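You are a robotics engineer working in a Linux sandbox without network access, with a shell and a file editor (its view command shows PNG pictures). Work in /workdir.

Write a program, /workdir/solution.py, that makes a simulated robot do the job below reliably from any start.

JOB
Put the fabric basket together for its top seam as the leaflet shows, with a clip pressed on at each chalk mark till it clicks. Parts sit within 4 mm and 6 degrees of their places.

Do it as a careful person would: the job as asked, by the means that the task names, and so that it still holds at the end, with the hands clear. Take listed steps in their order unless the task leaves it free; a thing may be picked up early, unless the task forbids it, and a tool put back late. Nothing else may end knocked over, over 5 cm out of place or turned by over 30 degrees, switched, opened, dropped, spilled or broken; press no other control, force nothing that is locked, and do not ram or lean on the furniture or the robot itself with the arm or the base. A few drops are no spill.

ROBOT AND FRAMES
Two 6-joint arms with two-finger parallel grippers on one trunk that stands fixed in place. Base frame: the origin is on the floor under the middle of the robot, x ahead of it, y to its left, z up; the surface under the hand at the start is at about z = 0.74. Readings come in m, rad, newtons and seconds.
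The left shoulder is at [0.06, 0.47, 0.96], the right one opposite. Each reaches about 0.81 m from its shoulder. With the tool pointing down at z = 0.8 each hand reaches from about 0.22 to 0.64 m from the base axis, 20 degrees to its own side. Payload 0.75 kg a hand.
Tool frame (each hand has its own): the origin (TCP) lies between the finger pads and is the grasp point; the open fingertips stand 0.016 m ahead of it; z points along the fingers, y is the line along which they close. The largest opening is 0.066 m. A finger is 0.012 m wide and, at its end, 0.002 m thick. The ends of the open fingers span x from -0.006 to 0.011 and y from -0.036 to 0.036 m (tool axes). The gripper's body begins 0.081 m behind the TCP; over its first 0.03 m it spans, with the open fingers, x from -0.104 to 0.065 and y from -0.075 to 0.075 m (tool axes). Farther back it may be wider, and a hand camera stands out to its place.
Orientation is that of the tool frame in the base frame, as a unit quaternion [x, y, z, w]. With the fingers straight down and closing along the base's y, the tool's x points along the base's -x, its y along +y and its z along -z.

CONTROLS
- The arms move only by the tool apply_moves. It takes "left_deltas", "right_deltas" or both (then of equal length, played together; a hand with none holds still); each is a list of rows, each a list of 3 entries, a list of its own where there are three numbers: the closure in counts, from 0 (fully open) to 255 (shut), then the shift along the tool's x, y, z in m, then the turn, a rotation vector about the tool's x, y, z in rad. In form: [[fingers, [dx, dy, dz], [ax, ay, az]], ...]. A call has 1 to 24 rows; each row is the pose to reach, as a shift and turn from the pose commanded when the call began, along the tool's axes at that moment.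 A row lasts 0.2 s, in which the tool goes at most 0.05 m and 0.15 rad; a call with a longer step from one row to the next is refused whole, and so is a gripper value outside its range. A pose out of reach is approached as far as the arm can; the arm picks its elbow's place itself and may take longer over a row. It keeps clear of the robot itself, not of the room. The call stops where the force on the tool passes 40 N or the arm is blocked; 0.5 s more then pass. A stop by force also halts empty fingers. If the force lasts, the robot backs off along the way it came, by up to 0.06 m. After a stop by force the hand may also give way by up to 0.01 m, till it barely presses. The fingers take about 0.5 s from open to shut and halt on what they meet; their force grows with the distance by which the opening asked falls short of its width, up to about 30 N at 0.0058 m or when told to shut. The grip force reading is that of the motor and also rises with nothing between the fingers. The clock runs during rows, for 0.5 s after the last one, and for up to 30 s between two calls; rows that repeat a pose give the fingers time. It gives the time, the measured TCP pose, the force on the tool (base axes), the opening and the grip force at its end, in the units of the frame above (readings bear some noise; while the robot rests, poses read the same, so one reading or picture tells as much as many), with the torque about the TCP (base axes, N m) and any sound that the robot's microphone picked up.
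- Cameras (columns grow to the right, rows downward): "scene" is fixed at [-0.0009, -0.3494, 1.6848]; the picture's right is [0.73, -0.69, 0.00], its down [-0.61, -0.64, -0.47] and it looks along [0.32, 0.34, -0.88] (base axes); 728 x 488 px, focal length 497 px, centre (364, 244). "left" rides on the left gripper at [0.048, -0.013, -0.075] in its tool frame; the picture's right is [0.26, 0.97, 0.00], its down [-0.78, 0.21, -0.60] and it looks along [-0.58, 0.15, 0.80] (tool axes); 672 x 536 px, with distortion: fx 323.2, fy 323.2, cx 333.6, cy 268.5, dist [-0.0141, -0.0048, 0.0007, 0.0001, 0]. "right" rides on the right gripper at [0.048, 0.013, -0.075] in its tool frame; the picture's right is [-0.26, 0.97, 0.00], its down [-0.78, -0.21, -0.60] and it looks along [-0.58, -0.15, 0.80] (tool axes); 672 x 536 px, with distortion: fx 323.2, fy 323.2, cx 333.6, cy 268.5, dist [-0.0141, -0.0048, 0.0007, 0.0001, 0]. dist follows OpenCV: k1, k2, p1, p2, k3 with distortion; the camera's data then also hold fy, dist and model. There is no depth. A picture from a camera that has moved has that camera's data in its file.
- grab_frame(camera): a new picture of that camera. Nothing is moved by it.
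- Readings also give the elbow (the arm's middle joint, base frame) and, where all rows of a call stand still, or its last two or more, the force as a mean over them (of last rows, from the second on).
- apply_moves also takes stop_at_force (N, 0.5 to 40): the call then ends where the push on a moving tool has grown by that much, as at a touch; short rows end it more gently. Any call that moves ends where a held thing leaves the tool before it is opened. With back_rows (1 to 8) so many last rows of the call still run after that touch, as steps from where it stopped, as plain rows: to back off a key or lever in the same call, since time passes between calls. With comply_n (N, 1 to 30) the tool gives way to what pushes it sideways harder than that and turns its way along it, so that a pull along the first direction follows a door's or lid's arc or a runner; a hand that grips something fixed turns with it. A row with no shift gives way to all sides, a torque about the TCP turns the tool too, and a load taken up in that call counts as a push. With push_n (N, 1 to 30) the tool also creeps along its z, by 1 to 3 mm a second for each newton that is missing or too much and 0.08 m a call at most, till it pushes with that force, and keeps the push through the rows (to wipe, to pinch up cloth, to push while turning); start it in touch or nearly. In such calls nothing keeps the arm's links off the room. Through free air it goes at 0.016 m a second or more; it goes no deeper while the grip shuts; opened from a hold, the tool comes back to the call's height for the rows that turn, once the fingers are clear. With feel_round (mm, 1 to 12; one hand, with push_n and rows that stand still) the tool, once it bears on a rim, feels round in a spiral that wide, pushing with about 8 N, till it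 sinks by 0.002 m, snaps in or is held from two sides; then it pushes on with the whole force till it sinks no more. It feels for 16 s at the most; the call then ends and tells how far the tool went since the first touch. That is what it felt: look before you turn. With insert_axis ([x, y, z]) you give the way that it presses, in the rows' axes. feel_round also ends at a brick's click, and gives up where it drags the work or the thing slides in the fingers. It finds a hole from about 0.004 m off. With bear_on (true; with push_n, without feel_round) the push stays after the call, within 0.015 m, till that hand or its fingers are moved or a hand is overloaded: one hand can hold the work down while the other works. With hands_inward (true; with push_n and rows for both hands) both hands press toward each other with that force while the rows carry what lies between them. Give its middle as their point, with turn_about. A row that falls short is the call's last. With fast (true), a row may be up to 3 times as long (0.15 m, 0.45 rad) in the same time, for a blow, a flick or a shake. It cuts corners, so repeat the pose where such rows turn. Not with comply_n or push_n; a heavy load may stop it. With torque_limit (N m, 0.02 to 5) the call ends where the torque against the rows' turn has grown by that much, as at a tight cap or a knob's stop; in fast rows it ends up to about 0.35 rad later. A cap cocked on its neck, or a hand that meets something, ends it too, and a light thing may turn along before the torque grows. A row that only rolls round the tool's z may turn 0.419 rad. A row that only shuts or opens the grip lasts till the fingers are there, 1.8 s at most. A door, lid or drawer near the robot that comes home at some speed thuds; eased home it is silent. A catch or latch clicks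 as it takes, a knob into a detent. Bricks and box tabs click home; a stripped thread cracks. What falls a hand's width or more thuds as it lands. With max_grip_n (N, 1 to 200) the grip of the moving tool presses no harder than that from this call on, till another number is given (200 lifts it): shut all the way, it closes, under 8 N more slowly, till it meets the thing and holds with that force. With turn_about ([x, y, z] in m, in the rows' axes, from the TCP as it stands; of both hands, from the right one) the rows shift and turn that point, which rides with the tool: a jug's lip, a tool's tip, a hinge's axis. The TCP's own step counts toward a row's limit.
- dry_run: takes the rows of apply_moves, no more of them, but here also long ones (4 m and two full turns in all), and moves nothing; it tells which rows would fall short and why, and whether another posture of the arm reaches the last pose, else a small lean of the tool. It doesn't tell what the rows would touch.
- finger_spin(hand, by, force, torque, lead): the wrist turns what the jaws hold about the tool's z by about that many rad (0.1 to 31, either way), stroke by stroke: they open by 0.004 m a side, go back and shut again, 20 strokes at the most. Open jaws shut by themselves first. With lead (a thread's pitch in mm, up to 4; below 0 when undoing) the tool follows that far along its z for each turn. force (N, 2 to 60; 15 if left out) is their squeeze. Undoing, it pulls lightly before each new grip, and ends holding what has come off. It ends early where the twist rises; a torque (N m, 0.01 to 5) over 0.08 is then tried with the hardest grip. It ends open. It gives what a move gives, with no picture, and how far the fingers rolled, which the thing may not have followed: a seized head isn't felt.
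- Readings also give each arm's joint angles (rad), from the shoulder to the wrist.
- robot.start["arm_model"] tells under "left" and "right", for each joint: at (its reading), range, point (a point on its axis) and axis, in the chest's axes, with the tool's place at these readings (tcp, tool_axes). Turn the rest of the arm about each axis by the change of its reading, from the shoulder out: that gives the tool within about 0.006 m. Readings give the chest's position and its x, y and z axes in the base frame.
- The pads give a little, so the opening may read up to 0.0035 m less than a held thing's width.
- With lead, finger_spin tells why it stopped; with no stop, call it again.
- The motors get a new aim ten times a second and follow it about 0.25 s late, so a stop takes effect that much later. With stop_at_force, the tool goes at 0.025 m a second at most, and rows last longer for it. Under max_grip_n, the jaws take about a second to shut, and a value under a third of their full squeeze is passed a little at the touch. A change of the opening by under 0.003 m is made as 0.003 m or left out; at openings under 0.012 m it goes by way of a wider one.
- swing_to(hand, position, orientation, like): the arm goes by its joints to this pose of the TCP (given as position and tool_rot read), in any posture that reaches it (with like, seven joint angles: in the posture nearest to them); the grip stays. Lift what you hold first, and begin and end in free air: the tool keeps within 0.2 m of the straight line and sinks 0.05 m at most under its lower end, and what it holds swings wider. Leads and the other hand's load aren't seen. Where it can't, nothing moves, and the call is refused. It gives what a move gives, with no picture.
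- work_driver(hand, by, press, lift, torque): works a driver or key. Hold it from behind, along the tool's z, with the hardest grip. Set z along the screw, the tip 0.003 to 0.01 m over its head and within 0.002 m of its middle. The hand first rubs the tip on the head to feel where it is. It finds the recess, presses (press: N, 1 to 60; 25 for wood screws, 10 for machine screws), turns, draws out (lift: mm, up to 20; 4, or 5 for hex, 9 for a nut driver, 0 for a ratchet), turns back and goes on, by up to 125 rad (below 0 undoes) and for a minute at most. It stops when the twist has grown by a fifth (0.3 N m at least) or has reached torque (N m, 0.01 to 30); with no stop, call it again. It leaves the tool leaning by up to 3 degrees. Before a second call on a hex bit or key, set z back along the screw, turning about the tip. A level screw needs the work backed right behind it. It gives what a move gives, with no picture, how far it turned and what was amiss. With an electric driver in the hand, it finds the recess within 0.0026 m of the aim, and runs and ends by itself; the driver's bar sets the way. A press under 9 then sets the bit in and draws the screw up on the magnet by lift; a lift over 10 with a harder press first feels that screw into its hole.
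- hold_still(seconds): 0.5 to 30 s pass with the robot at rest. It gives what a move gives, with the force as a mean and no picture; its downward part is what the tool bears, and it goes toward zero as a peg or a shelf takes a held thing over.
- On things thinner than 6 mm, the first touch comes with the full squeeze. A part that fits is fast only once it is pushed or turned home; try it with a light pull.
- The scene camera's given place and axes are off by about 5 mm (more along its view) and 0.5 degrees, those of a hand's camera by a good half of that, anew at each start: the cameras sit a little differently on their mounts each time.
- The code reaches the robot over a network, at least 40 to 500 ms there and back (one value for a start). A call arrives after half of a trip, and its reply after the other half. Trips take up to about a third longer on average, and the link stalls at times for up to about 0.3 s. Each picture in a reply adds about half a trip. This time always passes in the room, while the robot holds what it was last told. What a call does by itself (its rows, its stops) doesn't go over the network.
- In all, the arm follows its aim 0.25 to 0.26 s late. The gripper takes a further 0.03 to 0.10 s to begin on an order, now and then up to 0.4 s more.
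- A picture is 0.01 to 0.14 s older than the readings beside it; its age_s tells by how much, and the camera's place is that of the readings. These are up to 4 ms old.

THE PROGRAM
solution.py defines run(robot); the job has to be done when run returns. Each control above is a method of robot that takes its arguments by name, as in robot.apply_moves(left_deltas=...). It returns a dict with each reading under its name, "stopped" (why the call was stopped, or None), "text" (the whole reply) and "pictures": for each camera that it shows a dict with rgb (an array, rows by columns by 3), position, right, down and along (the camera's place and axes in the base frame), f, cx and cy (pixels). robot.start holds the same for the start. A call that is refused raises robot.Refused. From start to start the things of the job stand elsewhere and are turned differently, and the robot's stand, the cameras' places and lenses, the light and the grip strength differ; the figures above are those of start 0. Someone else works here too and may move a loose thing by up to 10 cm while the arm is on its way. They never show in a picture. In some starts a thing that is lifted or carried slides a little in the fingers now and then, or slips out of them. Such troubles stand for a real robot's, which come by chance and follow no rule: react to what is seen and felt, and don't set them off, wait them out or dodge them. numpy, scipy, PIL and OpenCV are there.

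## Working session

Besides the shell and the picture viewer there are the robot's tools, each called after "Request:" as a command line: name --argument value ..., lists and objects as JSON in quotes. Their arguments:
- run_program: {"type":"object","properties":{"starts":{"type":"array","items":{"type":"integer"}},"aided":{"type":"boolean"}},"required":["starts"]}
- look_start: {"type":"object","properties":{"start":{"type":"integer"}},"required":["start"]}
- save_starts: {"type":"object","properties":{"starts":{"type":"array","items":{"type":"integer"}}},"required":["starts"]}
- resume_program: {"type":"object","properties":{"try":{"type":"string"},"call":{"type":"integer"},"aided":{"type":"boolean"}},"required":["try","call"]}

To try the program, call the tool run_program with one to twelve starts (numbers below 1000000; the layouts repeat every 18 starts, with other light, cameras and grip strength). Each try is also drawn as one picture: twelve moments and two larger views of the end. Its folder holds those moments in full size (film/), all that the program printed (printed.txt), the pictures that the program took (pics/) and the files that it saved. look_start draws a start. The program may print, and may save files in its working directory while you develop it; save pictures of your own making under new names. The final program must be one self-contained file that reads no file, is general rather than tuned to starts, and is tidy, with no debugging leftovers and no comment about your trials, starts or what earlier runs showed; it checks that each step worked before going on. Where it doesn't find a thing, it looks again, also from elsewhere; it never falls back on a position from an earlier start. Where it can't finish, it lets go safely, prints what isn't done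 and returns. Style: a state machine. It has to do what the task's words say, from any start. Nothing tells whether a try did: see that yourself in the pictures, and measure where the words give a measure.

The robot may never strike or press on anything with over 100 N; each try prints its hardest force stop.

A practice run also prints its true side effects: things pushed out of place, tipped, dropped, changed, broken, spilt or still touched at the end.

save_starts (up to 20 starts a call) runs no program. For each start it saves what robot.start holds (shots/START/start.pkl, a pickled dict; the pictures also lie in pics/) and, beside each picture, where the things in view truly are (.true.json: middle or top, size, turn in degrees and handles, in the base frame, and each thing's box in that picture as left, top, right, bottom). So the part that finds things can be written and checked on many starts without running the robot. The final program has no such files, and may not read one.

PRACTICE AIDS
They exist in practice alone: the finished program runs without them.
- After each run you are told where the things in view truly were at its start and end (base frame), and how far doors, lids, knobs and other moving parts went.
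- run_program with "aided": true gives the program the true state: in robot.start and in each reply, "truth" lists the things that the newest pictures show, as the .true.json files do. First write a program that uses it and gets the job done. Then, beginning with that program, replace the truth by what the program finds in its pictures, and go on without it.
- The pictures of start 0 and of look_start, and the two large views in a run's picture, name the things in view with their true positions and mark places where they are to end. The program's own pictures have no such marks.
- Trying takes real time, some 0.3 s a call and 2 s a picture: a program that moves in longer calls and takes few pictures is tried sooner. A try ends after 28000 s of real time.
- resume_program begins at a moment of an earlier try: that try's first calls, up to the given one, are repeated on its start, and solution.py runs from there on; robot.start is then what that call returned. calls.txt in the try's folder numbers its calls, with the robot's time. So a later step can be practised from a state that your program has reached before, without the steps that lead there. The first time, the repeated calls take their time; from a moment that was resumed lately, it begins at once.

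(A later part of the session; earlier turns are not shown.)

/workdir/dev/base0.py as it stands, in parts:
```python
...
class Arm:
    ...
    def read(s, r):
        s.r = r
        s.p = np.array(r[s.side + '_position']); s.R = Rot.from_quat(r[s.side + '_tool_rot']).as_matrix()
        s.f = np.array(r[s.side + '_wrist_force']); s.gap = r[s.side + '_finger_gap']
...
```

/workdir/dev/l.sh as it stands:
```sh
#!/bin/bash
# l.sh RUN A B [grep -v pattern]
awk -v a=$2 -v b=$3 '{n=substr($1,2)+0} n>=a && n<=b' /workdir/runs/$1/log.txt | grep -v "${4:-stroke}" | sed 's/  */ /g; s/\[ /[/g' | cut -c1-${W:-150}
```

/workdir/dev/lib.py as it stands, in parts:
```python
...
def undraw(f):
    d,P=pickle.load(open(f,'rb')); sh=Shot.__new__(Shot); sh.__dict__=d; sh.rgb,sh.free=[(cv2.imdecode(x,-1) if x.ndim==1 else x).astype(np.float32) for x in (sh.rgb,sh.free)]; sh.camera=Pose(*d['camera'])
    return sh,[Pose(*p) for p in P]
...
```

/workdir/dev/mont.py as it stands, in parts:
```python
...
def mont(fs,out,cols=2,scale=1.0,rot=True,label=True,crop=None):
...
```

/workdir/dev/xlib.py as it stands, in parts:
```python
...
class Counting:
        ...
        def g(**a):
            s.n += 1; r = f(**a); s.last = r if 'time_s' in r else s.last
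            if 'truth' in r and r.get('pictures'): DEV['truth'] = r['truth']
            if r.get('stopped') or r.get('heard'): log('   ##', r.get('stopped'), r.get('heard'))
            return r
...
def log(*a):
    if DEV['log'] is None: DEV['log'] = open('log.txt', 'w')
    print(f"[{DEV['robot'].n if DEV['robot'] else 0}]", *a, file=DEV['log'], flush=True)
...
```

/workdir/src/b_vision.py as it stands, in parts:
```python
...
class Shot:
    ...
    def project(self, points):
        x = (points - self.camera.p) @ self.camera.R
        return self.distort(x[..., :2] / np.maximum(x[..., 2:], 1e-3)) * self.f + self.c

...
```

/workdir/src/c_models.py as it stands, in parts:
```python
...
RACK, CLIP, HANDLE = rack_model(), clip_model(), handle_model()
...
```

```bash
cd /workdir && grep -n "spots\|  rest \|  clip \|SETBACK\|bench" runs/062_start7059/log.txt | sed 's/  */ /g; s/\[ /[/g' | cut -c1-190 | awk -F: '{ $1=""; if (substr($0,index($0,"]")) != p) print; p=substr($0,index($0,"]"))}' | head -60; grep -n "AJAR =\|AJAR," src/d_hand.py | head -3; cat src/d_hand.py | sed -n 1,106p
```

```text
 [74] spots [[277.0, -210.0], [324.0, -192.0], [331.0, -268.0], [393.0, -305.0]]
 [76] spots [[277.0, -210.0], [324.0, -192.0], [331.0, -268.0], [393.0, -305.0], [357.0, -245.0], [375.0, -164.0], [292.0, -14.0], [421.0, -42.0]]
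 [90] STATE choose_bench t=189
 [90] bench [450. -471.59 740. ] yaw 0.0 lean [0. 0.] []
 [304] spots [[276.0, -208.0], [324.0, -191.0], [331.0, -267.0], [350.0, -235.0]]
 [306] spots [[276.0, -208.0], [324.0, -191.0], [331.0, -267.0], [350.0, -235.0], [390.0, -306.0], [375.0, -163.0], [292.0, -13.0], [421.0, -40.0]]
 [324] clip upright [387.67 -303.27 748. ] yaw 160.5 lean [0. 0.] 0.90 [1.21 1.62 0. ]
 [352] clip upright [326.41 -272.35 748. ] yaw 70.5 lean [0. 0.] 0.86 [3.38 4.27 0. ]
 [374] clip upright [352.89 -240. 753. ] yaw 88.5 lean [0. 0.] 0.92 [7.03 1.01 0. ]
 [399] clip upright [318.76 -195.48 748. ] yaw 12.0 lean [0. 0.] 0.90 [-1.42 -2.85 0. ]
 [421] clip upright [273.67 -211.03 748. ] yaw 54.0 lean [0. 0.] 0.91 [-0.38 -0.45 0. ]
 [447] clip upright [369.34 -162.32 748. ] yaw 96.0 lean [0. 0.] 0.89 [1.44 3.24 0. ]
 [469] clip on its side [420.06 -41.19 740. ] yaw 88.5 lean [0. 0.] 0.46 [-6.59 1.26 0. ]
 [469] SETBACK in take_clip  there is no clip at this spot
 [474] clip on its side [290.74 -12.5 740. ] yaw 75.0 lean [0. 0.] 0.88 [-1.91 -8.58 0. ]
 [481] rest [286.81 -9.2 747.28] yaw -30.0 lean [49.62 -28.65] 15
 [492] clip on its side [302.44 -16.4 740. ] yaw -30.0 lean [0. 0.] 0.88 [0.04 -6.2 0. ]
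 [500] rest [377.4 -18.31 740.28] yaw 15.0 lean [0. 0.] 45
 [513] clip upright [381.91 -17.6 740. ] yaw 18.0 lean [0. 0.] 0.87 [4.01 -0.79 0. ]
 [538] spots []
 [540] spots [[471.0, 29.0]]
 [558] clip on its side [478.11 36.3 740. ] yaw 103.5 lean [0. 0.] 0.90 [-0.57 -0.08 0. ]
 [558] SETBACK in take_clip  there is no room to take this clip
 [565] clip on its side [478.46 36.92 740. ] yaw 105.0 lean [0. 0.] 0.88 [-4.15 -7.88 0. ]
 [565] SETBACK in take_clip  there is no room to take this clip
 [572] clip on its side [478.38 36.35 740. ] yaw 105.0 lean [0. 0.] 0.89 [-3.08 -9.57 0. ]
 [572] SETBACK in take_clip  there is no room to take this clip
 [579] clip on its side [477.98 37.16 740. ] yaw 105.0 lean [0. 0.] 0.90 [-5.9 -4.7 0. ]
 [579] SETBACK in take_clip  there is no room to take this clip
 [586] clip on its side [478.41 36.7 740. ] yaw 105.0 lean [0. 0.] 0.88 [-4.07 -8.46 0. ]
 [586] SETBACK in take_clip  there is no room to take this clip
 [593] clip on its side [477.82 36.6 740. ] yaw 105.0 lean [0. 0.] 0.90 [-3.09 -9.6 0. ]
 [593] SETBACK in take_clip  there is no room to take this clip
 [600] clip on its side [477.76 37.58 740. ] yaw 105.0 lean [0. 0.] 0.90 [-5.56 -5.02 0. ]
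 [600] SETBACK in take_clip  there is no room to take this clip
 [607] clip on its side [478.53 36.12 740. ] yaw 105.0 lean [0. 0.] 0.88 [-3.73 -8.96 0. ]
 [607] SETBACK in take_clip  there is no room to take this clip
 [614] clip on its side [478.42 36.89 740. ] yaw 103.5 lean [0. 0.] 0.89 [-3.11 -9.23 0. ]
 [614] SETBACK in take_clip  there is no room to take this clip
5:OPEN, AJAR = 0.066, 0.026


# ---------------------------------------------------------------- the hand as its camera sees it

OPEN, AJAR = 0.066, 0.026


def camera_mount(side):
    s = 1 if side == 'right' else -1
    u, _, v = np.linalg.svd(np.array([[-0.2565 * s, 0.9665, 0.001], [-0.7763, -0.206 * s, -0.5957],
                                      [-0.5759, -0.153 * s, 0.803]]).T)
    return Pose([0.0483, 0.0127 * s, -0.0748], u @ v)


# A finger in mm of the tool frame, y counted outward from its pad: hulls, then three straight edges.
FINGER_HULLS = (
    [(9, 0, 14), (-2, 0, 14), (9, 1.5, 14), (-2, 1.5, 14), (14.5, 12, -14), (14, 1, -14), (-22, 4, -48), (-22, 20, -48),
     (14, 2, -48), (14, 24, -48)],
    [(x, y, z) for x, z, low, high in ((14.5, -16, 1, 12), (22, -42, 4, 24), (27.5, -48, 5, 27), (28, -54, 5, 27),
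                                       (20, -64, 3, 27), (-24, -64, 3, 27)) for y in (low, high)],
    [(x, y, z) for x, z in ((19, -58), (19, -70), (-30, -58), (-30, -70)) for y in (-2, 34)])
FINGER_EDGES = (((6.5, 0, 13.6), (0.5, -0.15, 13.3), 12), ((-3.4, 0.4, 9), (-16.3, 3.8, -30), 20),
                ((9.6, 1.1, 10), (14, 10.3, -11), 20))


def hide_fingers(shot, tool, gap, margin=5):
    mask = np.zeros((shot.h, shot.w), np.uint8)
    for s in (-1, 1):
        for hull in FINGER_HULLS:
            at = shot.project(tool(np.array(hull) * [1, s, 1] / 1000 + [0, s * gap / 2, 0]))
            cv2.fillConvexPoly(mask, cv2.convexHull(np.round(at).astype(np.int32)), 1)
    mask = cv2.dilate(mask, cv2.getStructuringElement(cv2.MORPH_ELLIPSE, (2 * margin + 1,) * 2))
    mask[:2] = mask[-2:] = mask[:, :2] = mask[:, -2:] = 1
    shot.free = (1 - mask).astype(np.float32)


def white_balance(picture, side):
    """The gains that give the open fingers their usual grey."""
    shot = Shot(picture, camera_mount(side))
    hide_fingers(shot, Pose(), OPEN, 0)
    grey = np.median(shot.rgb[cv2.erode(1 - shot.free, np.ones((15, 15))) > 0.5], 0) + 1
    return np.clip(np.array([1.06, 1, 0.97]) * grey[1] / grey, 0.85, 1.15) ** 0.8


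def find_mount(picture, side):
    """Where the camera sits on the hand, from the edges of the open fingers."""
    shot, nominal = Shot(picture), camera_mount(side)
    P, T, inner = [], [], []
    for s, (a, b, n) in product((-1, 1), FINGER_EDGES):
        line = np.linspace(a, b, n) * [1, s, 1] / 1000 + [0, s * OPEN / 2, 0]
        P.append(line)
        T.append(np.tile(line[-1] - line[0], (n, 1)))
        inner.append(np.tile([0.002, s * (OPEN / 2 + 0.003), -0.005], (n, 1)))
    P, T, inner = np.vstack(P), np.vstack(T), np.vstack(inner)
    spread = np.array([0.002, 0.002, 0.003, 0.007, 0.007, 0.007])

    def seen(x, points=P):
        shot.camera = Pose(nominal.p + x[:3], turn(x[3:]) @ nominal.R)
        return shot.project(points)

    def fit_from(x):
        for reach in (18, 8, 4, 2):
            at = seen(x)
            normal = unit((seen(x, P + 0.01 * T) - at)[:, ::-1] * [1, -1])
            normal *= np.sign(((at - seen(x, inner)) * normal).sum(1))[:, None]
            J = np.stack([((seen(x + 1e-6 * e) - at) * normal).sum(1) / 1e-6 for e in np.eye(6)], 1)
            offset, clear = find_edges(shot, at, normal, [('light', -1)] * len(P), reach)
            for width in np.geomspace(reach, max(0.2 * reach, 0.7), 5):
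                miss = offset + ((at - seen(x)) * normal).sum(1)
                weight = ramp(clear, 0.05, 0.3) / (1 + (miss / width) ** 2) / (1 + width) ** 2
                x = x + np.linalg.solve(J.T @ (J * weight[:, None]) + np.diag(spread ** -2),
                                        J.T @ (weight * miss) - x / spread ** 2)
        return Fit(Pose(nominal.p + x[:3], turn(x[3:]) @ nominal.R), np.mean(clear * (np.abs(miss) < 1.5)))

    starts = (np.r_[nominal.R @ [a, 0, b], 0, 0, 0] for a, b in product((-0.004, 0, 0.004), (-0.006, 0, 0.006)))
    return max(map(fit_from, starts), key=lambda fit: fit.share).pose


@lru_cache
def hand_points(gap):
    """Points on the hand's surface (tool frame), and the room that each of them needs."""
    sections = np.array([(16, -3, 9, 0, 2), (-14, -11, 15, 0, 12), (-48, -22, 28, 3, 27), (-78, -22, 22, 0, 32)])
    points = []
    for z in (16, 12, 8, 3, -3, -10, -20, -30, -40, -50, -64):
        _, x0, x1, y0, y1 = (np.interp(-z, -sections[:, 0], column) for column in sections.T)
        points += [(x, s * (500 * gap + y), z) for x in np.linspace(x0, x1, 4) for y in (y0, y1) for s in (-1, 1)]
    for low, high in (((-22, -76, -102), (22, 76, -78)), ((40, -28, -92), (66, 28, -68)),
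                      ((-106, -30, -140), (-48, 30, -88)), ((-32, -34, -215), (32, 34, -102))):
        ticks = (np.linspace(a, b, int((b - a) / 16) + 2) for a, b in zip(low, high))
        box = np.stack(np.meshgrid(*ticks), -1).reshape(-1, 3)
        points += list(box[((box == low) | (box == high)).any(1)])
    points = np.array(points) / 1000
    return points, np.interp(-points[:, 2], (-0.016, 0.08), (0.0005, 0.006))


def clearance(pose, gap, obstacles, carried=np.zeros((0, 3))):
    """How much room (m) the hand has to spare at a pose, with the points that it carries."""
    points, need = hand_points(gap)
    points, need = pose(np.vstack([points, carried])), np.r_[need, np.zeros(len(carried))]
    room = points[:, 2] - TABLE
    for model, place in obstacles:
        local = place.inv()(points)
        near = (np.abs(local - model.bounds.mean(0)) < np.ptp(model.bounds, axis=0) / 2 + 0.03).all(1)
        if near.any():
            room[near] = np.minimum(room[near], -model.depth_in(local[near]))
    return min(0.024, (room - need).min())
```

```bash
cd /workdir && W=150 dev/l.sh 062_start7059 462 471; python3 dev/mont.py -c 2 -s 0.5 runs/062_start7059/d0469_clip.jpg runs/062_start7059/d0558_clip.jpg
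```

```text
[464] STATE take_clip t=937
[469] match [('on its side', -90, 0, 0.42), ('on its side', -99, 0, 0.39), ('on a leg', 174, 0, 0.45), ('on its side', 88, 0, 0.46), ('on its side', -
[469] clip on its side [420.06 -41.19 740. ] yaw 88.5 lean [0. 0.] 0.46 [-6.59 1.26 0. ]
[469] SETBACK in take_clip: there is no clip at this spot
[469] STATE recover t=947
[470] STATE take_clip t=949
```

View /workdir/v/a.png

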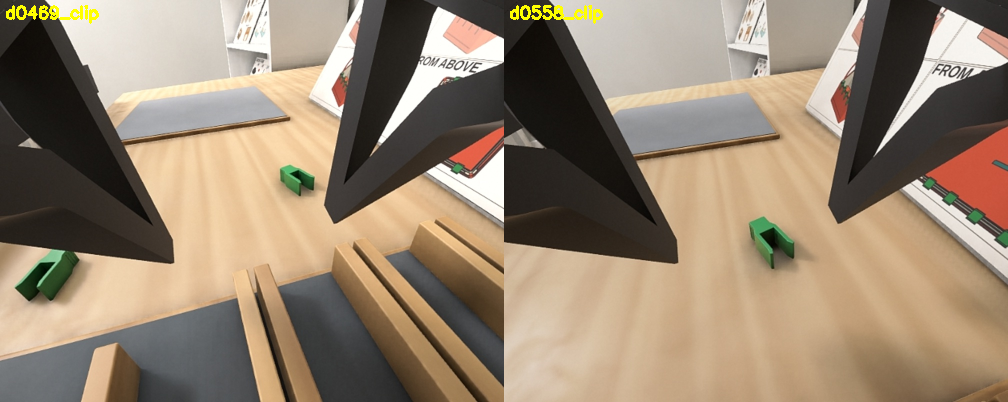

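```bash
cd /workdir && W=130 dev/l.sh 062_start7021 312 412 "STATE\|TRUE"
```

```text
[314] basket 0.80 140 [-1.51 0.31 0.4 ] rot [-0.19 -0.06 0.08]
[314] check 0.71 72 [0.12 -0.28 3.12] rot [-0.47 -0.21 -0.02]
[316] rack 0.96 218 [0.95 0.31 -0.01] rot [-0.07 0.11 -0.13]
[316] sheet 0.78 98 [0.76 -0.29 0.64] rot [0.04 0.01 0.07]
[319] stroke [0.66 0.14 -0.38] [-0.73 3.63 3.98]
[320] grasp [16. 0. 98.44] rot [180. -0. 0.] [0.13 1.23 -1.43] rot [0.13 -0.28 -0.47] 0.0014
[321] lifted [-2.19 -0.48 -4.29] [0.1 0.3 -4.5]
[323] basket 0.96 167 [0.01 0.34 -0.81] rot [0.05 -0.05 0.08]
[323] in hand 1.00 52 [-0.31 -0.13 0.38] rot [-0.11 -0.18 0.08]
[324] stroke [-0.52 -0.58 0.3 ] [0.02 -1.62 0.18]
[325] stroke [0.09 -0.08 -0.28] [-6.27 1.2 -1.44]
[326] in hand 0.88 43 [1.2 0.5 -4.2] rot [0.24 1.52 -0.1 ]
[326] gap 0.80 150 [0.75 -0.25 0. ]
[327] stroke [-0.03 -0.17 -0.27] [-3.69 2.51 -3.96]
[328] gap 0.76 64 [0. -0.25 0. ]
[328] miss [2.91 -0.42 -3.89]
[329] sink [0. 0.32 0.23] [3.33 -2.51 3.42] [0.9 -0.9 2.9]
[331] step 0.002 0 [1.96 0.31 5.41] [3.5 0.6 15.7]
[333] step 0.003 0.02 [0.96 0.29 5.55] [1. -0.3 10.6]
[335] step 0.003 -0.02 [1.54 0.99 5.16] [2. 0.3 13. ]
[337] step 0.003 0.04 [1.58 0.59 5.23] [-0.4 0.6 11.9]
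[339] step 0.003 -0.04 [1.13 0.8 5. ] [-0.5 -0.2 10. ]
[340] gap 0.84 113 [0.25 -0.25 0. ]
[340] SETBACK in lower_sheet: the handle has missed its gap
[343] basket 0.96 151 [-0.2 -0.9 -1. ] rot [0.23 0.11 -0.15]
[343] in hand 0.86 42 [-0.7 -0.15 -0.06] rot [0.04 -0.29 -0.01]
[344] stroke [-0.15 -0.77 -0.18] [-5.45 -0.9 -0.62]
[345] stroke [-0.03 0.59 -0.01] [-0.96 3.5 3.55]
[346] stroke [0.2 -0.64 -0.33] [-2.77 1.82 -6.35]
[347] stroke [-0.02 0.46 -0.06] [-2.42 -0.74 3.62]
[348] in hand 0.88 43 [1.48 0.28 -0.17] rot [0.06 -0.36 -0.07]
[348] gap 0.80 151 [0.75 0. 0. ]
[349] stroke [-0.14 0.48 0.14] [-0.11 -1.78 -3.28]
[350] stroke [0.01 -0.49 0.2 ] [1.38 2.56 -0.51]
[351] stroke [0.1 -0.38 0.06] [-0.18 1.18 0.92]
[352] gap 0.76 50 [0.25 0. 0. ]
[352] miss [3.58 -0.38 -2.81]
[353] sink [-0.1 -0.11 0.64] [-0.09 -1.19 -1.38] [0. 0.1 3.1]
[355] step 0.002 0 [3.24 -0.3 5.13] [2.9 -0.6 14.9]
[357] step 0.003 0.02 [1.32 0.65 4.88] [-0.1 -0.8 11.9]
[359] step 0.003 -0.02 [0.98 1.41 4.78] [-1.1 0.4 11.4]
[361] step 0.003 0.04 [1.44 0.44 4.45] [-0.5 0.2 11.3]
[363] step 0.003 -0.04 [1.27 1.62 4.6 ] [-0.5 0. 9.7]
[364] gap 0.83 111 [0.25 -0.25 0. ]
[364] SETBACK in lower_sheet: the handle has missed its gap
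[367] basket 0.97 156 [0.44 -0.93 -0.56] rot [0.21 0.01 -0.14]
[367] in hand 0.84 41 [0.17 -0.14 -0.31] rot [0.05 -0.58 -0.05]
[368] stroke [-0.02 0.48 -0.25] [2.82 0.16 -0.8 ]
[369] stroke [0.12 -0.48 0.01] [1.34 4.41 -0.85]
[370] stroke [0.11 -0.33 0.34] [2.86 0.18 -0.66]
[371] stroke [0.01 0.41 0.18] [4.33 1.58 -0.73]
[372] in hand 0.92 45 [-0.35 0.24 0.48] rot [-0.03 0.58 0.07]
[372] gap 0.81 143 [0.25 0.5 0. ]
[373] stroke [-0.28 0.25 -0.19] [-1.75 0.42 -0.53]
[374] stroke [-0. -0.08 0.24] [-3.26 -0.95 -0.41]
[375] gap 0.74 52 [0.5 -0.25 0. ]
[375] miss [3.49 -0.33 -2.21]
[376] sink [-0.54 -0.5 0.24] [1.52 -0.58 -2.85] [0.6 0.1 3. ]
[378] step 0.002 0 [2.5 -0.73 4.15] [2.5 -0.3 13.7]
[380] step 0.003 0.02 [1.1 -0.16 3.99] [-2.9 -1. 12.2]
[382] step 0.003 -0.02 [1.35 0.71 3.99] [-0.9 -0.4 10.9]
[384] step 0.003 0.04 [0.81 0.51 4.08] [-0.2 0.2 9.4]
[386] step 0.003 -0.04 [2.34 0.73 3.61] [1.9 -0.2 11.5]
[387] gap 0.82 110 [0. -0.25 0. ]
[387] SETBACK in lower_sheet: the handle has missed its gap
[390] locate shell 0 0.87 164 [502.62 -464.16 740.77] yaw -0.8 lean [-0.49 0.27]
[392] basket 0.88 156 [-2.03 0.22 -1.02] rot [0.22 -0.19 0.16]
[392] in hand 0.88 43 [1.18 -0.27 -0.39] rot [-0.02 -0.86 -0.02]
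[393] stroke [-0.11 1.01 -0.05] [2.25 1.8 0.32]
[394] stroke [-0.04 -0.33 -0.21] [0.77 0.4 0.33]
[395] in hand 0.98 48 [-0.56 0.4 0.61] rot [0.08 -0.08 -0. ]
[395] gap 0.81 136 [1. 0.75 -0. ]
[396] stroke [-0.05 -1.43 0.05] [4. -2.29 2.18]
[397] stroke [0.1 0.91 -0.32] [-0.66 -0.93 0.6 ]
[398] stroke [0.04 -0.56 -0.18] [-2.06 0.47 0.6 ]
[399] stroke [0.17 -0.3 -0.14] [-0.63 -0.93 0.66]
[400] gap 0.76 46 [0. -0.5 0. ]
[400] miss [3.57 -0.8 -3.46]
[401] stroke [0.04 0.71 0.22] [2.45 1.97 2.04]
[402] stroke [0.09 0.08 -0.01] [-0.57 2. 3.42]
[403] gap 0.76 48 [0. 0. 0.]
[403] miss [3.29 0.08 -3.04]
[404] sink [-0.3 -0.21 0.86] [1.75 -3.43 -3.82] [0.6 0.1 2.2]
[406] step 0.002 0 [0.21 -1.86 0.57] [0.6 -0.9 3. ]
[407] step 0.002 0 [0.27 -1.8 0.49] [0.9 -0.6 3.2]
[408] step 0.002 0 [0.44 -1.64 0.42] [0.2 -0.4 4.6]
[409] step 0.002 0 [-0.3 -1.39 0.44] [0.2 -1.4 3.6]
[410] gap 0.81 82 [2.25 -0.5 0. ]
[410] in hand 0.94 34 [0.71 -0.16 0.1 ] rot [-0.02 -0.43 0.08]
[410] miss [1.57 -0.34 19.31]
[411] sink [-0.48 -0.3 0.11] [-0.08 0.16 -4.21] [-0.1 0.5 3.8]
```

```bash
cd /workdir && cat > dev/t_v.py <<'EOF'
exec(open('/workdir/dev/lib.py').read())
ims=[]
for f in sys.argv[2:]:
    sh,P=undraw(f'runs/{sys.argv[1]}/{f}.pkl'); k=2
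    im=cv2.resize(sh.rgb[:,:,::-1].astype(np.uint8),None,fx=k,fy=k,interpolation=cv2.INTER_CUBIC)
    for p in sh.project(P[0](HANDLE.P))[::2]: cv2.circle(im,tuple(((p+0.5)*k).astype(int).tolist()),1,(0,255,0),-1)
    ims.append(im[400:1072,450:950])
mont(ims,'v/a.png',len(ims),0.7,False)
EOF
python3 dev/t_v.py 062_start7021 d0323_held d0328_over d0340_over d0410_over
```

```text
(no output)
```

View /workdir/v/a.png

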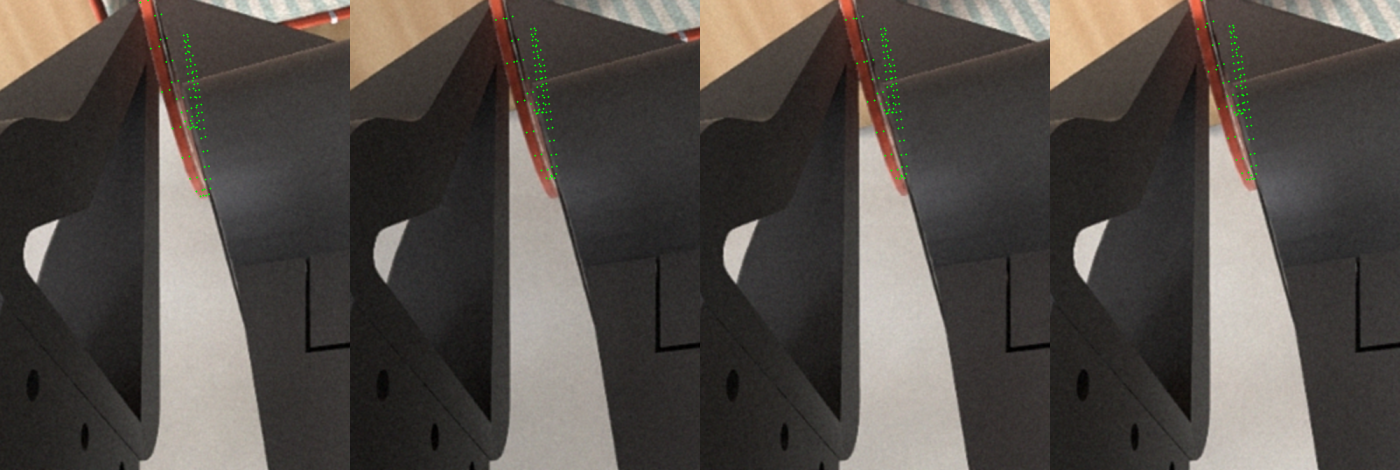

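```bash
cd /workdir && sed -i 's/im\[400:1072,450:950\]/im[0:480,480:900]/; s/,0.7,False/,0.8,False/' dev/t_v.py && python3 dev/t_v.py 062_start7021 d0323_held d0326_held d0340_over d0410_over
```

```text
(no output)
```

View /workdir/v/a.png

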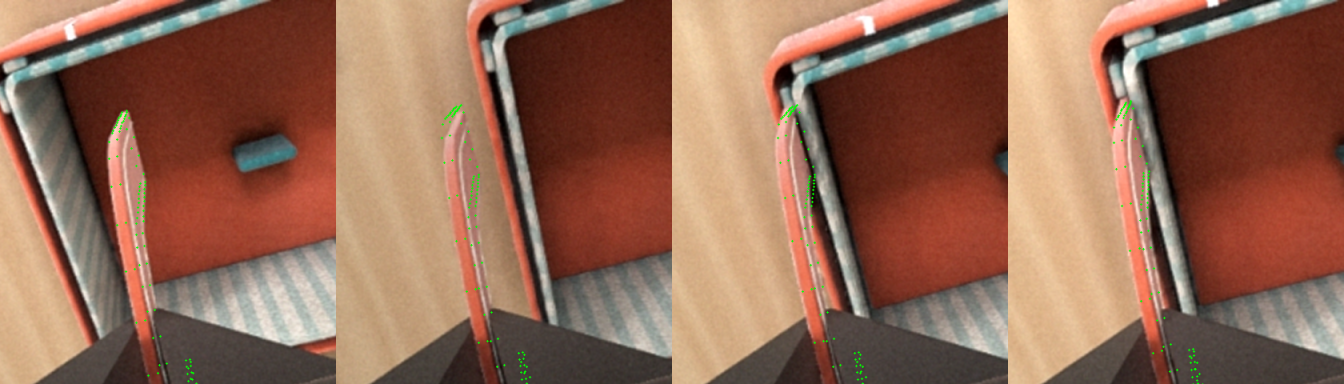

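```bash
cd /workdir && cat > dev/t_second.py <<'EOF'
import re,glob,numpy as np
np.set_printoptions(precision=1,suppress=True,linewidth=200)
rows=[]
for f in sorted(glob.glob('runs/04[79]_*/log.txt')+glob.glob('runs/062_*/log.txt')):
    L=open(f).read().split('\n'); k=-1; cur=None; first=True
    for l in L:
        if 'STATE take_sheet' in l: first=True
        if 'grasp' in l and 'rot' in l: g=re.search(r'grasp \[(.*?)\]',l)[1].split()
        if 'STATE put_sheet' in l: cur=dict(run=f[5:18],n=l.split()[0],first=first,held=[],ok=True,z=float(g[2]),steps=0); rows.append(cur); first=False
        m=re.search(r'in hand (\S+) (\d+) \[(.*?)\] rot \[(.*?)\]',l)
        if m and cur is not None: cur['held'].append((float(m[1]),np.array(m[3].split(),float),np.array(m[4].split(),float)))
        if ' step 0.003' in l and cur is not None: cur['steps']+=1
        if 'SETBACK in lower_sheet' in l: cur['ok']=False
        if 'STATE check_sheet' in l or 'STATE recover' in l: cur=None
for name,sel in (('handle',lambda r:r['z']>95),('long',lambda r:85<r['z']<95),('short',lambda r:r['z']<60)):
    R=[r for r in rows if sel(r) and r['first'] and len(r['held'])>1]
    print(name,len(R),'missed',sum(not r['ok'] for r in R),'swayed',sum(r['steps']>0 for r in R))
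    for i in (0,1):
        A=np.array([np.r_[r['held'][i][1],r['held'][i][2]] for r in R]); print('  look',i,'mean',A.mean(0),'sd',A.std(0),'median abs',np.median(abs(A),0))
    for r in R:
        h=r['held'][1]
        if not r['ok'] or r['steps'] or max(abs(h[1][[0,2]]))>1.6: print('   ',r['run'],r['n'],'OK ' if r['ok'] else 'MISS',r['steps'],*[f'| {x[0]} {x[1]} {x[2]}' for x in r['held'][:2]])
EOF
python3 dev/t_second.py
```

```text
handle 70 missed 4 swayed 5
  look 0 mean [ 0.7 -0.4  0.4 -0.2 -0.3  0.1] sd [1.1 0.1 0.3 0.1 0.5 0. ] median abs [0.6 0.4 0.5 0.2 0.2 0.1]
  look 1 mean [ 0.   0.1  0.1  0.  -0.1  0. ] sd [0.8 0.3 0.6 0.1 0.4 0.1] median abs [0.2 0.2 0.3 0.1 0.1 0.1]
    047_start4101 [281] MISS 0 | 1.0 [ 0.7 -0.4  0.7] [-0.3 -0.1  0.1] | 1.0 [ 0.1 -0.2  0.7] [-0.1 -0.1  0.1]
    047_start4101 [327] MISS 0 | 1.0 [ 0.2 -0.3  0.6] [-0.2 -0.   0.1] | 0.87 [-0.5  0.8  0.3] [0.3 0.1 0. ]
    047_start4142 [316] OK  0 | 1.0 [ 3.5 -0.2 -0.4] [-0.1 -1.5  0. ] | 0.95 [ 3.2  0.5 -0.9] [ 0.3 -1.9 -0.1]
    047_start4185 [261] OK  4 | 1.0 [ 0.7 -0.1  0.3] [-0.1 -0.3  0.1] | 0.98 [ 0.  -0.1  0.1] [-0.  -0.1  0.1]
    049_start5025 [241] OK  4 | 1.0 [ 0.8 -0.3  0.4] [-0.2 -0.2  0.1] | 1.0 [ 0.1 -0.2  0.6] [-0.1 -0.1  0.1]
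    049_start5047 [260] OK  0 | 1.0 [ 0.1 -0.2  0.4] [-0.1 -0.3  0.1] | 1.0 [ 4.7  0.  -1.2] [ 0.1 -2.5 -0.1]
    049_start5208 [316] OK  0 | 1.0 [ 0.9 -0.5  0.6] [-0.3 -0.2  0.1] | 0.68 [-2.   0.3 -0.2] [ 0.1  0.3 -0.1]
    062_start6443 [294] OK  4 | 1.0 [ 0.5 -0.6  0.9] [-0.4  0.   0.1] | 1.0 [ 0.  -0.1  0.2] [-0.1 -0.   0.1]
    062_start6443 [330] MISS 4 | 0.98 [-0.4 -0.6  1.1] [-0.4  0.2  0.1] | 0.95 [-0.1  0.2 -0.8] [ 0.1  0.1 -0.1]
    062_start7021 [321] MISS 4 | 1.0 [-0.3 -0.1  0.4] [-0.1 -0.2  0.1] | 0.88 [ 1.2  0.5 -4.2] [ 0.2  1.5 -0.1]
long 72 missed 4 swayed 2
  look 0 mean [ 0.6 -0.2  0.  -0.2 -0.3 -0.1] sd [1.7 0.2 0.8 0.1 1.  0.1] median abs [0.9 0.2 0.5 0.2 0.3 0.1]
  look 1 mean [ 0.   0.  -0.1  0.  -0.  -0. ] sd [0.4 0.  0.3 0.  0.3 0. ] median abs [0.1 0.  0.2 0.  0.1 0.1]
    047_start4000 [164] MISS 4 | 0.87 [-1.5 -0.4 -0.6] [-0.2  0.6 -0. ] | 0.87 [-0.5  0.1 -0.4] [0.1 0.2 0. ]
    047_start4101 [166] MISS 0 | 0.98 [-0.2 -0.3  0.8] [-0.3  0.1 -0. ] | 0.98 [-0.1  0.1 -0.3] [ 0.1  0.1 -0.1]
    047_start4142 [166] OK  0 | 0.98 [ 1.5 -0.1  0.5] [-0.2 -0.2 -0.1] | 0.97 [ 3.3  0.  -1.3] [ 0.  -2.4 -0.1]
    049_start5087 [182] MISS 0 | 0.98 [-1.  -0.1  0.4] [-0.1 -0.1 -0.1] | 0.98 [-0.1  0.1 -0.2] [ 0.1  0.1 -0.1]
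    062_start7116 [197] MISS 4 | 1.0 [-1.  -0.6 -0.6] [-0.3  0.3 -0.1] | 0.95 [-0.5  0.1 -0.3] [0.  0.2 0. ]
short 70 missed 1 swayed 0
  look 0 mean [ 0.4 -0.2  1.1 -0.4 -0.3 -0. ] sd [0.9 0.1 0.5 0.1 0.8 0.1] median abs [0.5 0.2 1.1 0.4 0.2 0.1]
  look 1 mean [-0.8  0.   0.1  0.  -0.1 -0.1] sd [1.2 0.1 0.3 0.1 0.6 0. ] median abs [0.2 0.  0.2 0.1 0.1 0.1]
    047_start4019 [283] OK  0 | 0.96 [ 0.  -0.3  1.9] [-0.5 -0.4  0.1] | 0.89 [-2.1  0.2 -0. ] [ 0.2  0.1 -0.1]
    047_start4062 [261] OK  0 | 0.96 [ 5.  -0.4  1.5] [-0.3 -5.8 -0. ] | 0.91 [-2.5 -0.   0.4] [ 0.  -0.  -0.1]
    047_start4101 [250] OK  0 | 0.98 [ 0.7 -0.2  1.9] [-0.5 -0.1  0.1] | 0.87 [-1.8  0.1 -0.1] [ 0.1  0.1 -0.1]
    047_start4117 [237] OK  0 | 0.94 [-0.6 -0.4  0.4] [-0.4 -0.1 -0.1] | 0.91 [-2.7  0.2 -0.2] [ 0.2  0.3 -0.1]
    047_start4123 [235] OK  0 | 0.96 [-0.8 -0.1  1.4] [-0.4 -0.4  0.1] | 0.86 [-3.1  0.1  0.1] [ 0.2  0.3 -0.1]
    047_start4142 [257] OK  0 | 0.96 [ 0.7 -0.2  0.9] [-0.3 -0.2 -0. ] | 0.87 [-2.6  0.1  0.2] [ 0.1  0.1 -0.1]
    047_start4166 [253] OK  0 | 0.96 [-0.1 -0.2  1.8] [-0.4 -0.1  0. ] | 0.87 [-2.4  0.1  0.5] [ 0.   0.  -0.1]
    047_start4185 [229] OK  0 | 0.96 [ 1.  -0.1  0.3] [-0.2 -0.3 -0.1] | 0.85 [-2.5  0.1  0.1] [ 0.1  0.3 -0.1]
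    049_start4142 [241] OK  0 | 0.96 [ 1.  -0.2  1.2] [-0.4 -0.3  0. ] | 0.87 [-2.7  0.1  0.2] [ 0.1  0.1 -0.1]
    049_start5025 [211] OK  0 | 0.96 [-0.5 -0.2  1.5] [-0.3 -0.4  0.1] | 0.87 [-3.   0.1  0.2] [ 0.1  0.1 -0.2]
    049_start5047 [227] OK  0 | 0.98 [ 0.8 -0.1  1.4] [-0.3  0.  -0. ] | 0.87 [-1.8  0.1  0. ] [ 0.1  0.1 -0.1]
    049_start5068 [217] OK  0 | 0.96 [ 0.6 -0.1  1.6] [-0.4 -0.2  0. ] | 0.89 [-2.   0.1 -0. ] [ 0.1  0.1 -0.1]
    049_start5087 [285] OK  0 | 0.98 [ 1.1 -0.1  1.6] [-0.4 -0.3  0.1] | 0.87 [-1.6  0.1  0.4] [-0.  -0.1 -0.1]
    049_start5107 [268] OK  0 | 0.96 [ 0.1 -0.2  0.1] [-0.2 -0.1 -0.1] | 0.87 [-2.   0.   0.3] [ 0.  -0.1 -0.1]
    049_start5127 [243] OK  0 | 0.96 [-1.4 -0.1  1.7] [-0.3  0.   0. ] | 0.87 [-2.2  0.1 -0. ] [ 0.1  0.1 -0.2]
    049_start5146 [256] OK  0 | 0.96 [-0.1 -0.2  0.7] [-0.3 -0.  -0.1] | 0.89 [-2.6  0.1 -0.2] [ 0.2  0.3 -0.1]
    049_start5165 [251] OK  0 | 0.96 [ 0.4 -0.4  0.8] [-0.4 -0.1  0. ] | 0.87 [-1.7  0.   0.3] [-0. -0. -0.]
    062_start6443 [260] OK  0 | 0.96 [ 0.8 -0.4  0.8] [-0.5  0.   0. ] | 0.8 [-1.8  0.1 -0.5] [ 0.2  0.1 -0.1]
    062_start7002 [226] OK  0 | 0.96 [ 0.6 -0.2  1.7] [-0.5 -0.2  0. ] | 0.82 [-1.9  0.1 -0.1] [ 0.2 -0.8 -0.1]
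    062_start7021 [212] MISS 0 | 0.96 [-0.2 -0.1  0.6] [-0.2  0.  -0.1] | 0.73 [ 2.5 -0.1 -0.2] [-0.1 -2.2 -0.1]
    062_start7021 [262] OK  0 | 0.96 [-0.2 -0.1  1.3] [-0.3 -0.2  0. ] | 0.84 [-2.8  0.1  0.3] [ 0.1  0.1 -0.2]
    062_start7040 [228] OK  0 | 0.96 [ 0.3 -0.3  1.2] [-0.4 -0.2  0. ] | 0.89 [-2.8  0.1  0. ] [ 0.1  0.2 -0.1]
    062_start7059 [221] OK  0 | 0.98 [ 2.7 -0.3  0.7] [-0.3 -3.   0.1] | 0.89 [-2.8  0.   0.3] [ 0.1 -0.6 -0.2]
    062_start7078 [236] OK  0 | 0.96 [ 0.5 -0.3  1.3] [-0.4 -0.2  0. ] | 0.89 [-2.   0.   0.2] [ 0.  -0.  -0.1]
    062_start7135 [240] OK  0 | 0.98 [ 1.4 -0.2  2. ] [-0.4 -0.3  0.1] | 0.87 [-1.9  0.1  0.4] [ 0.  -0.1 -0.1]
    062_start7173 [249] OK  0 | 0.96 [ 0.8 -0.4  0.8] [-0.4 -0.1 -0. ] | 0.89 [-1.7  0.1 -0.3] [ 0.1  0.1 -0.1]
```

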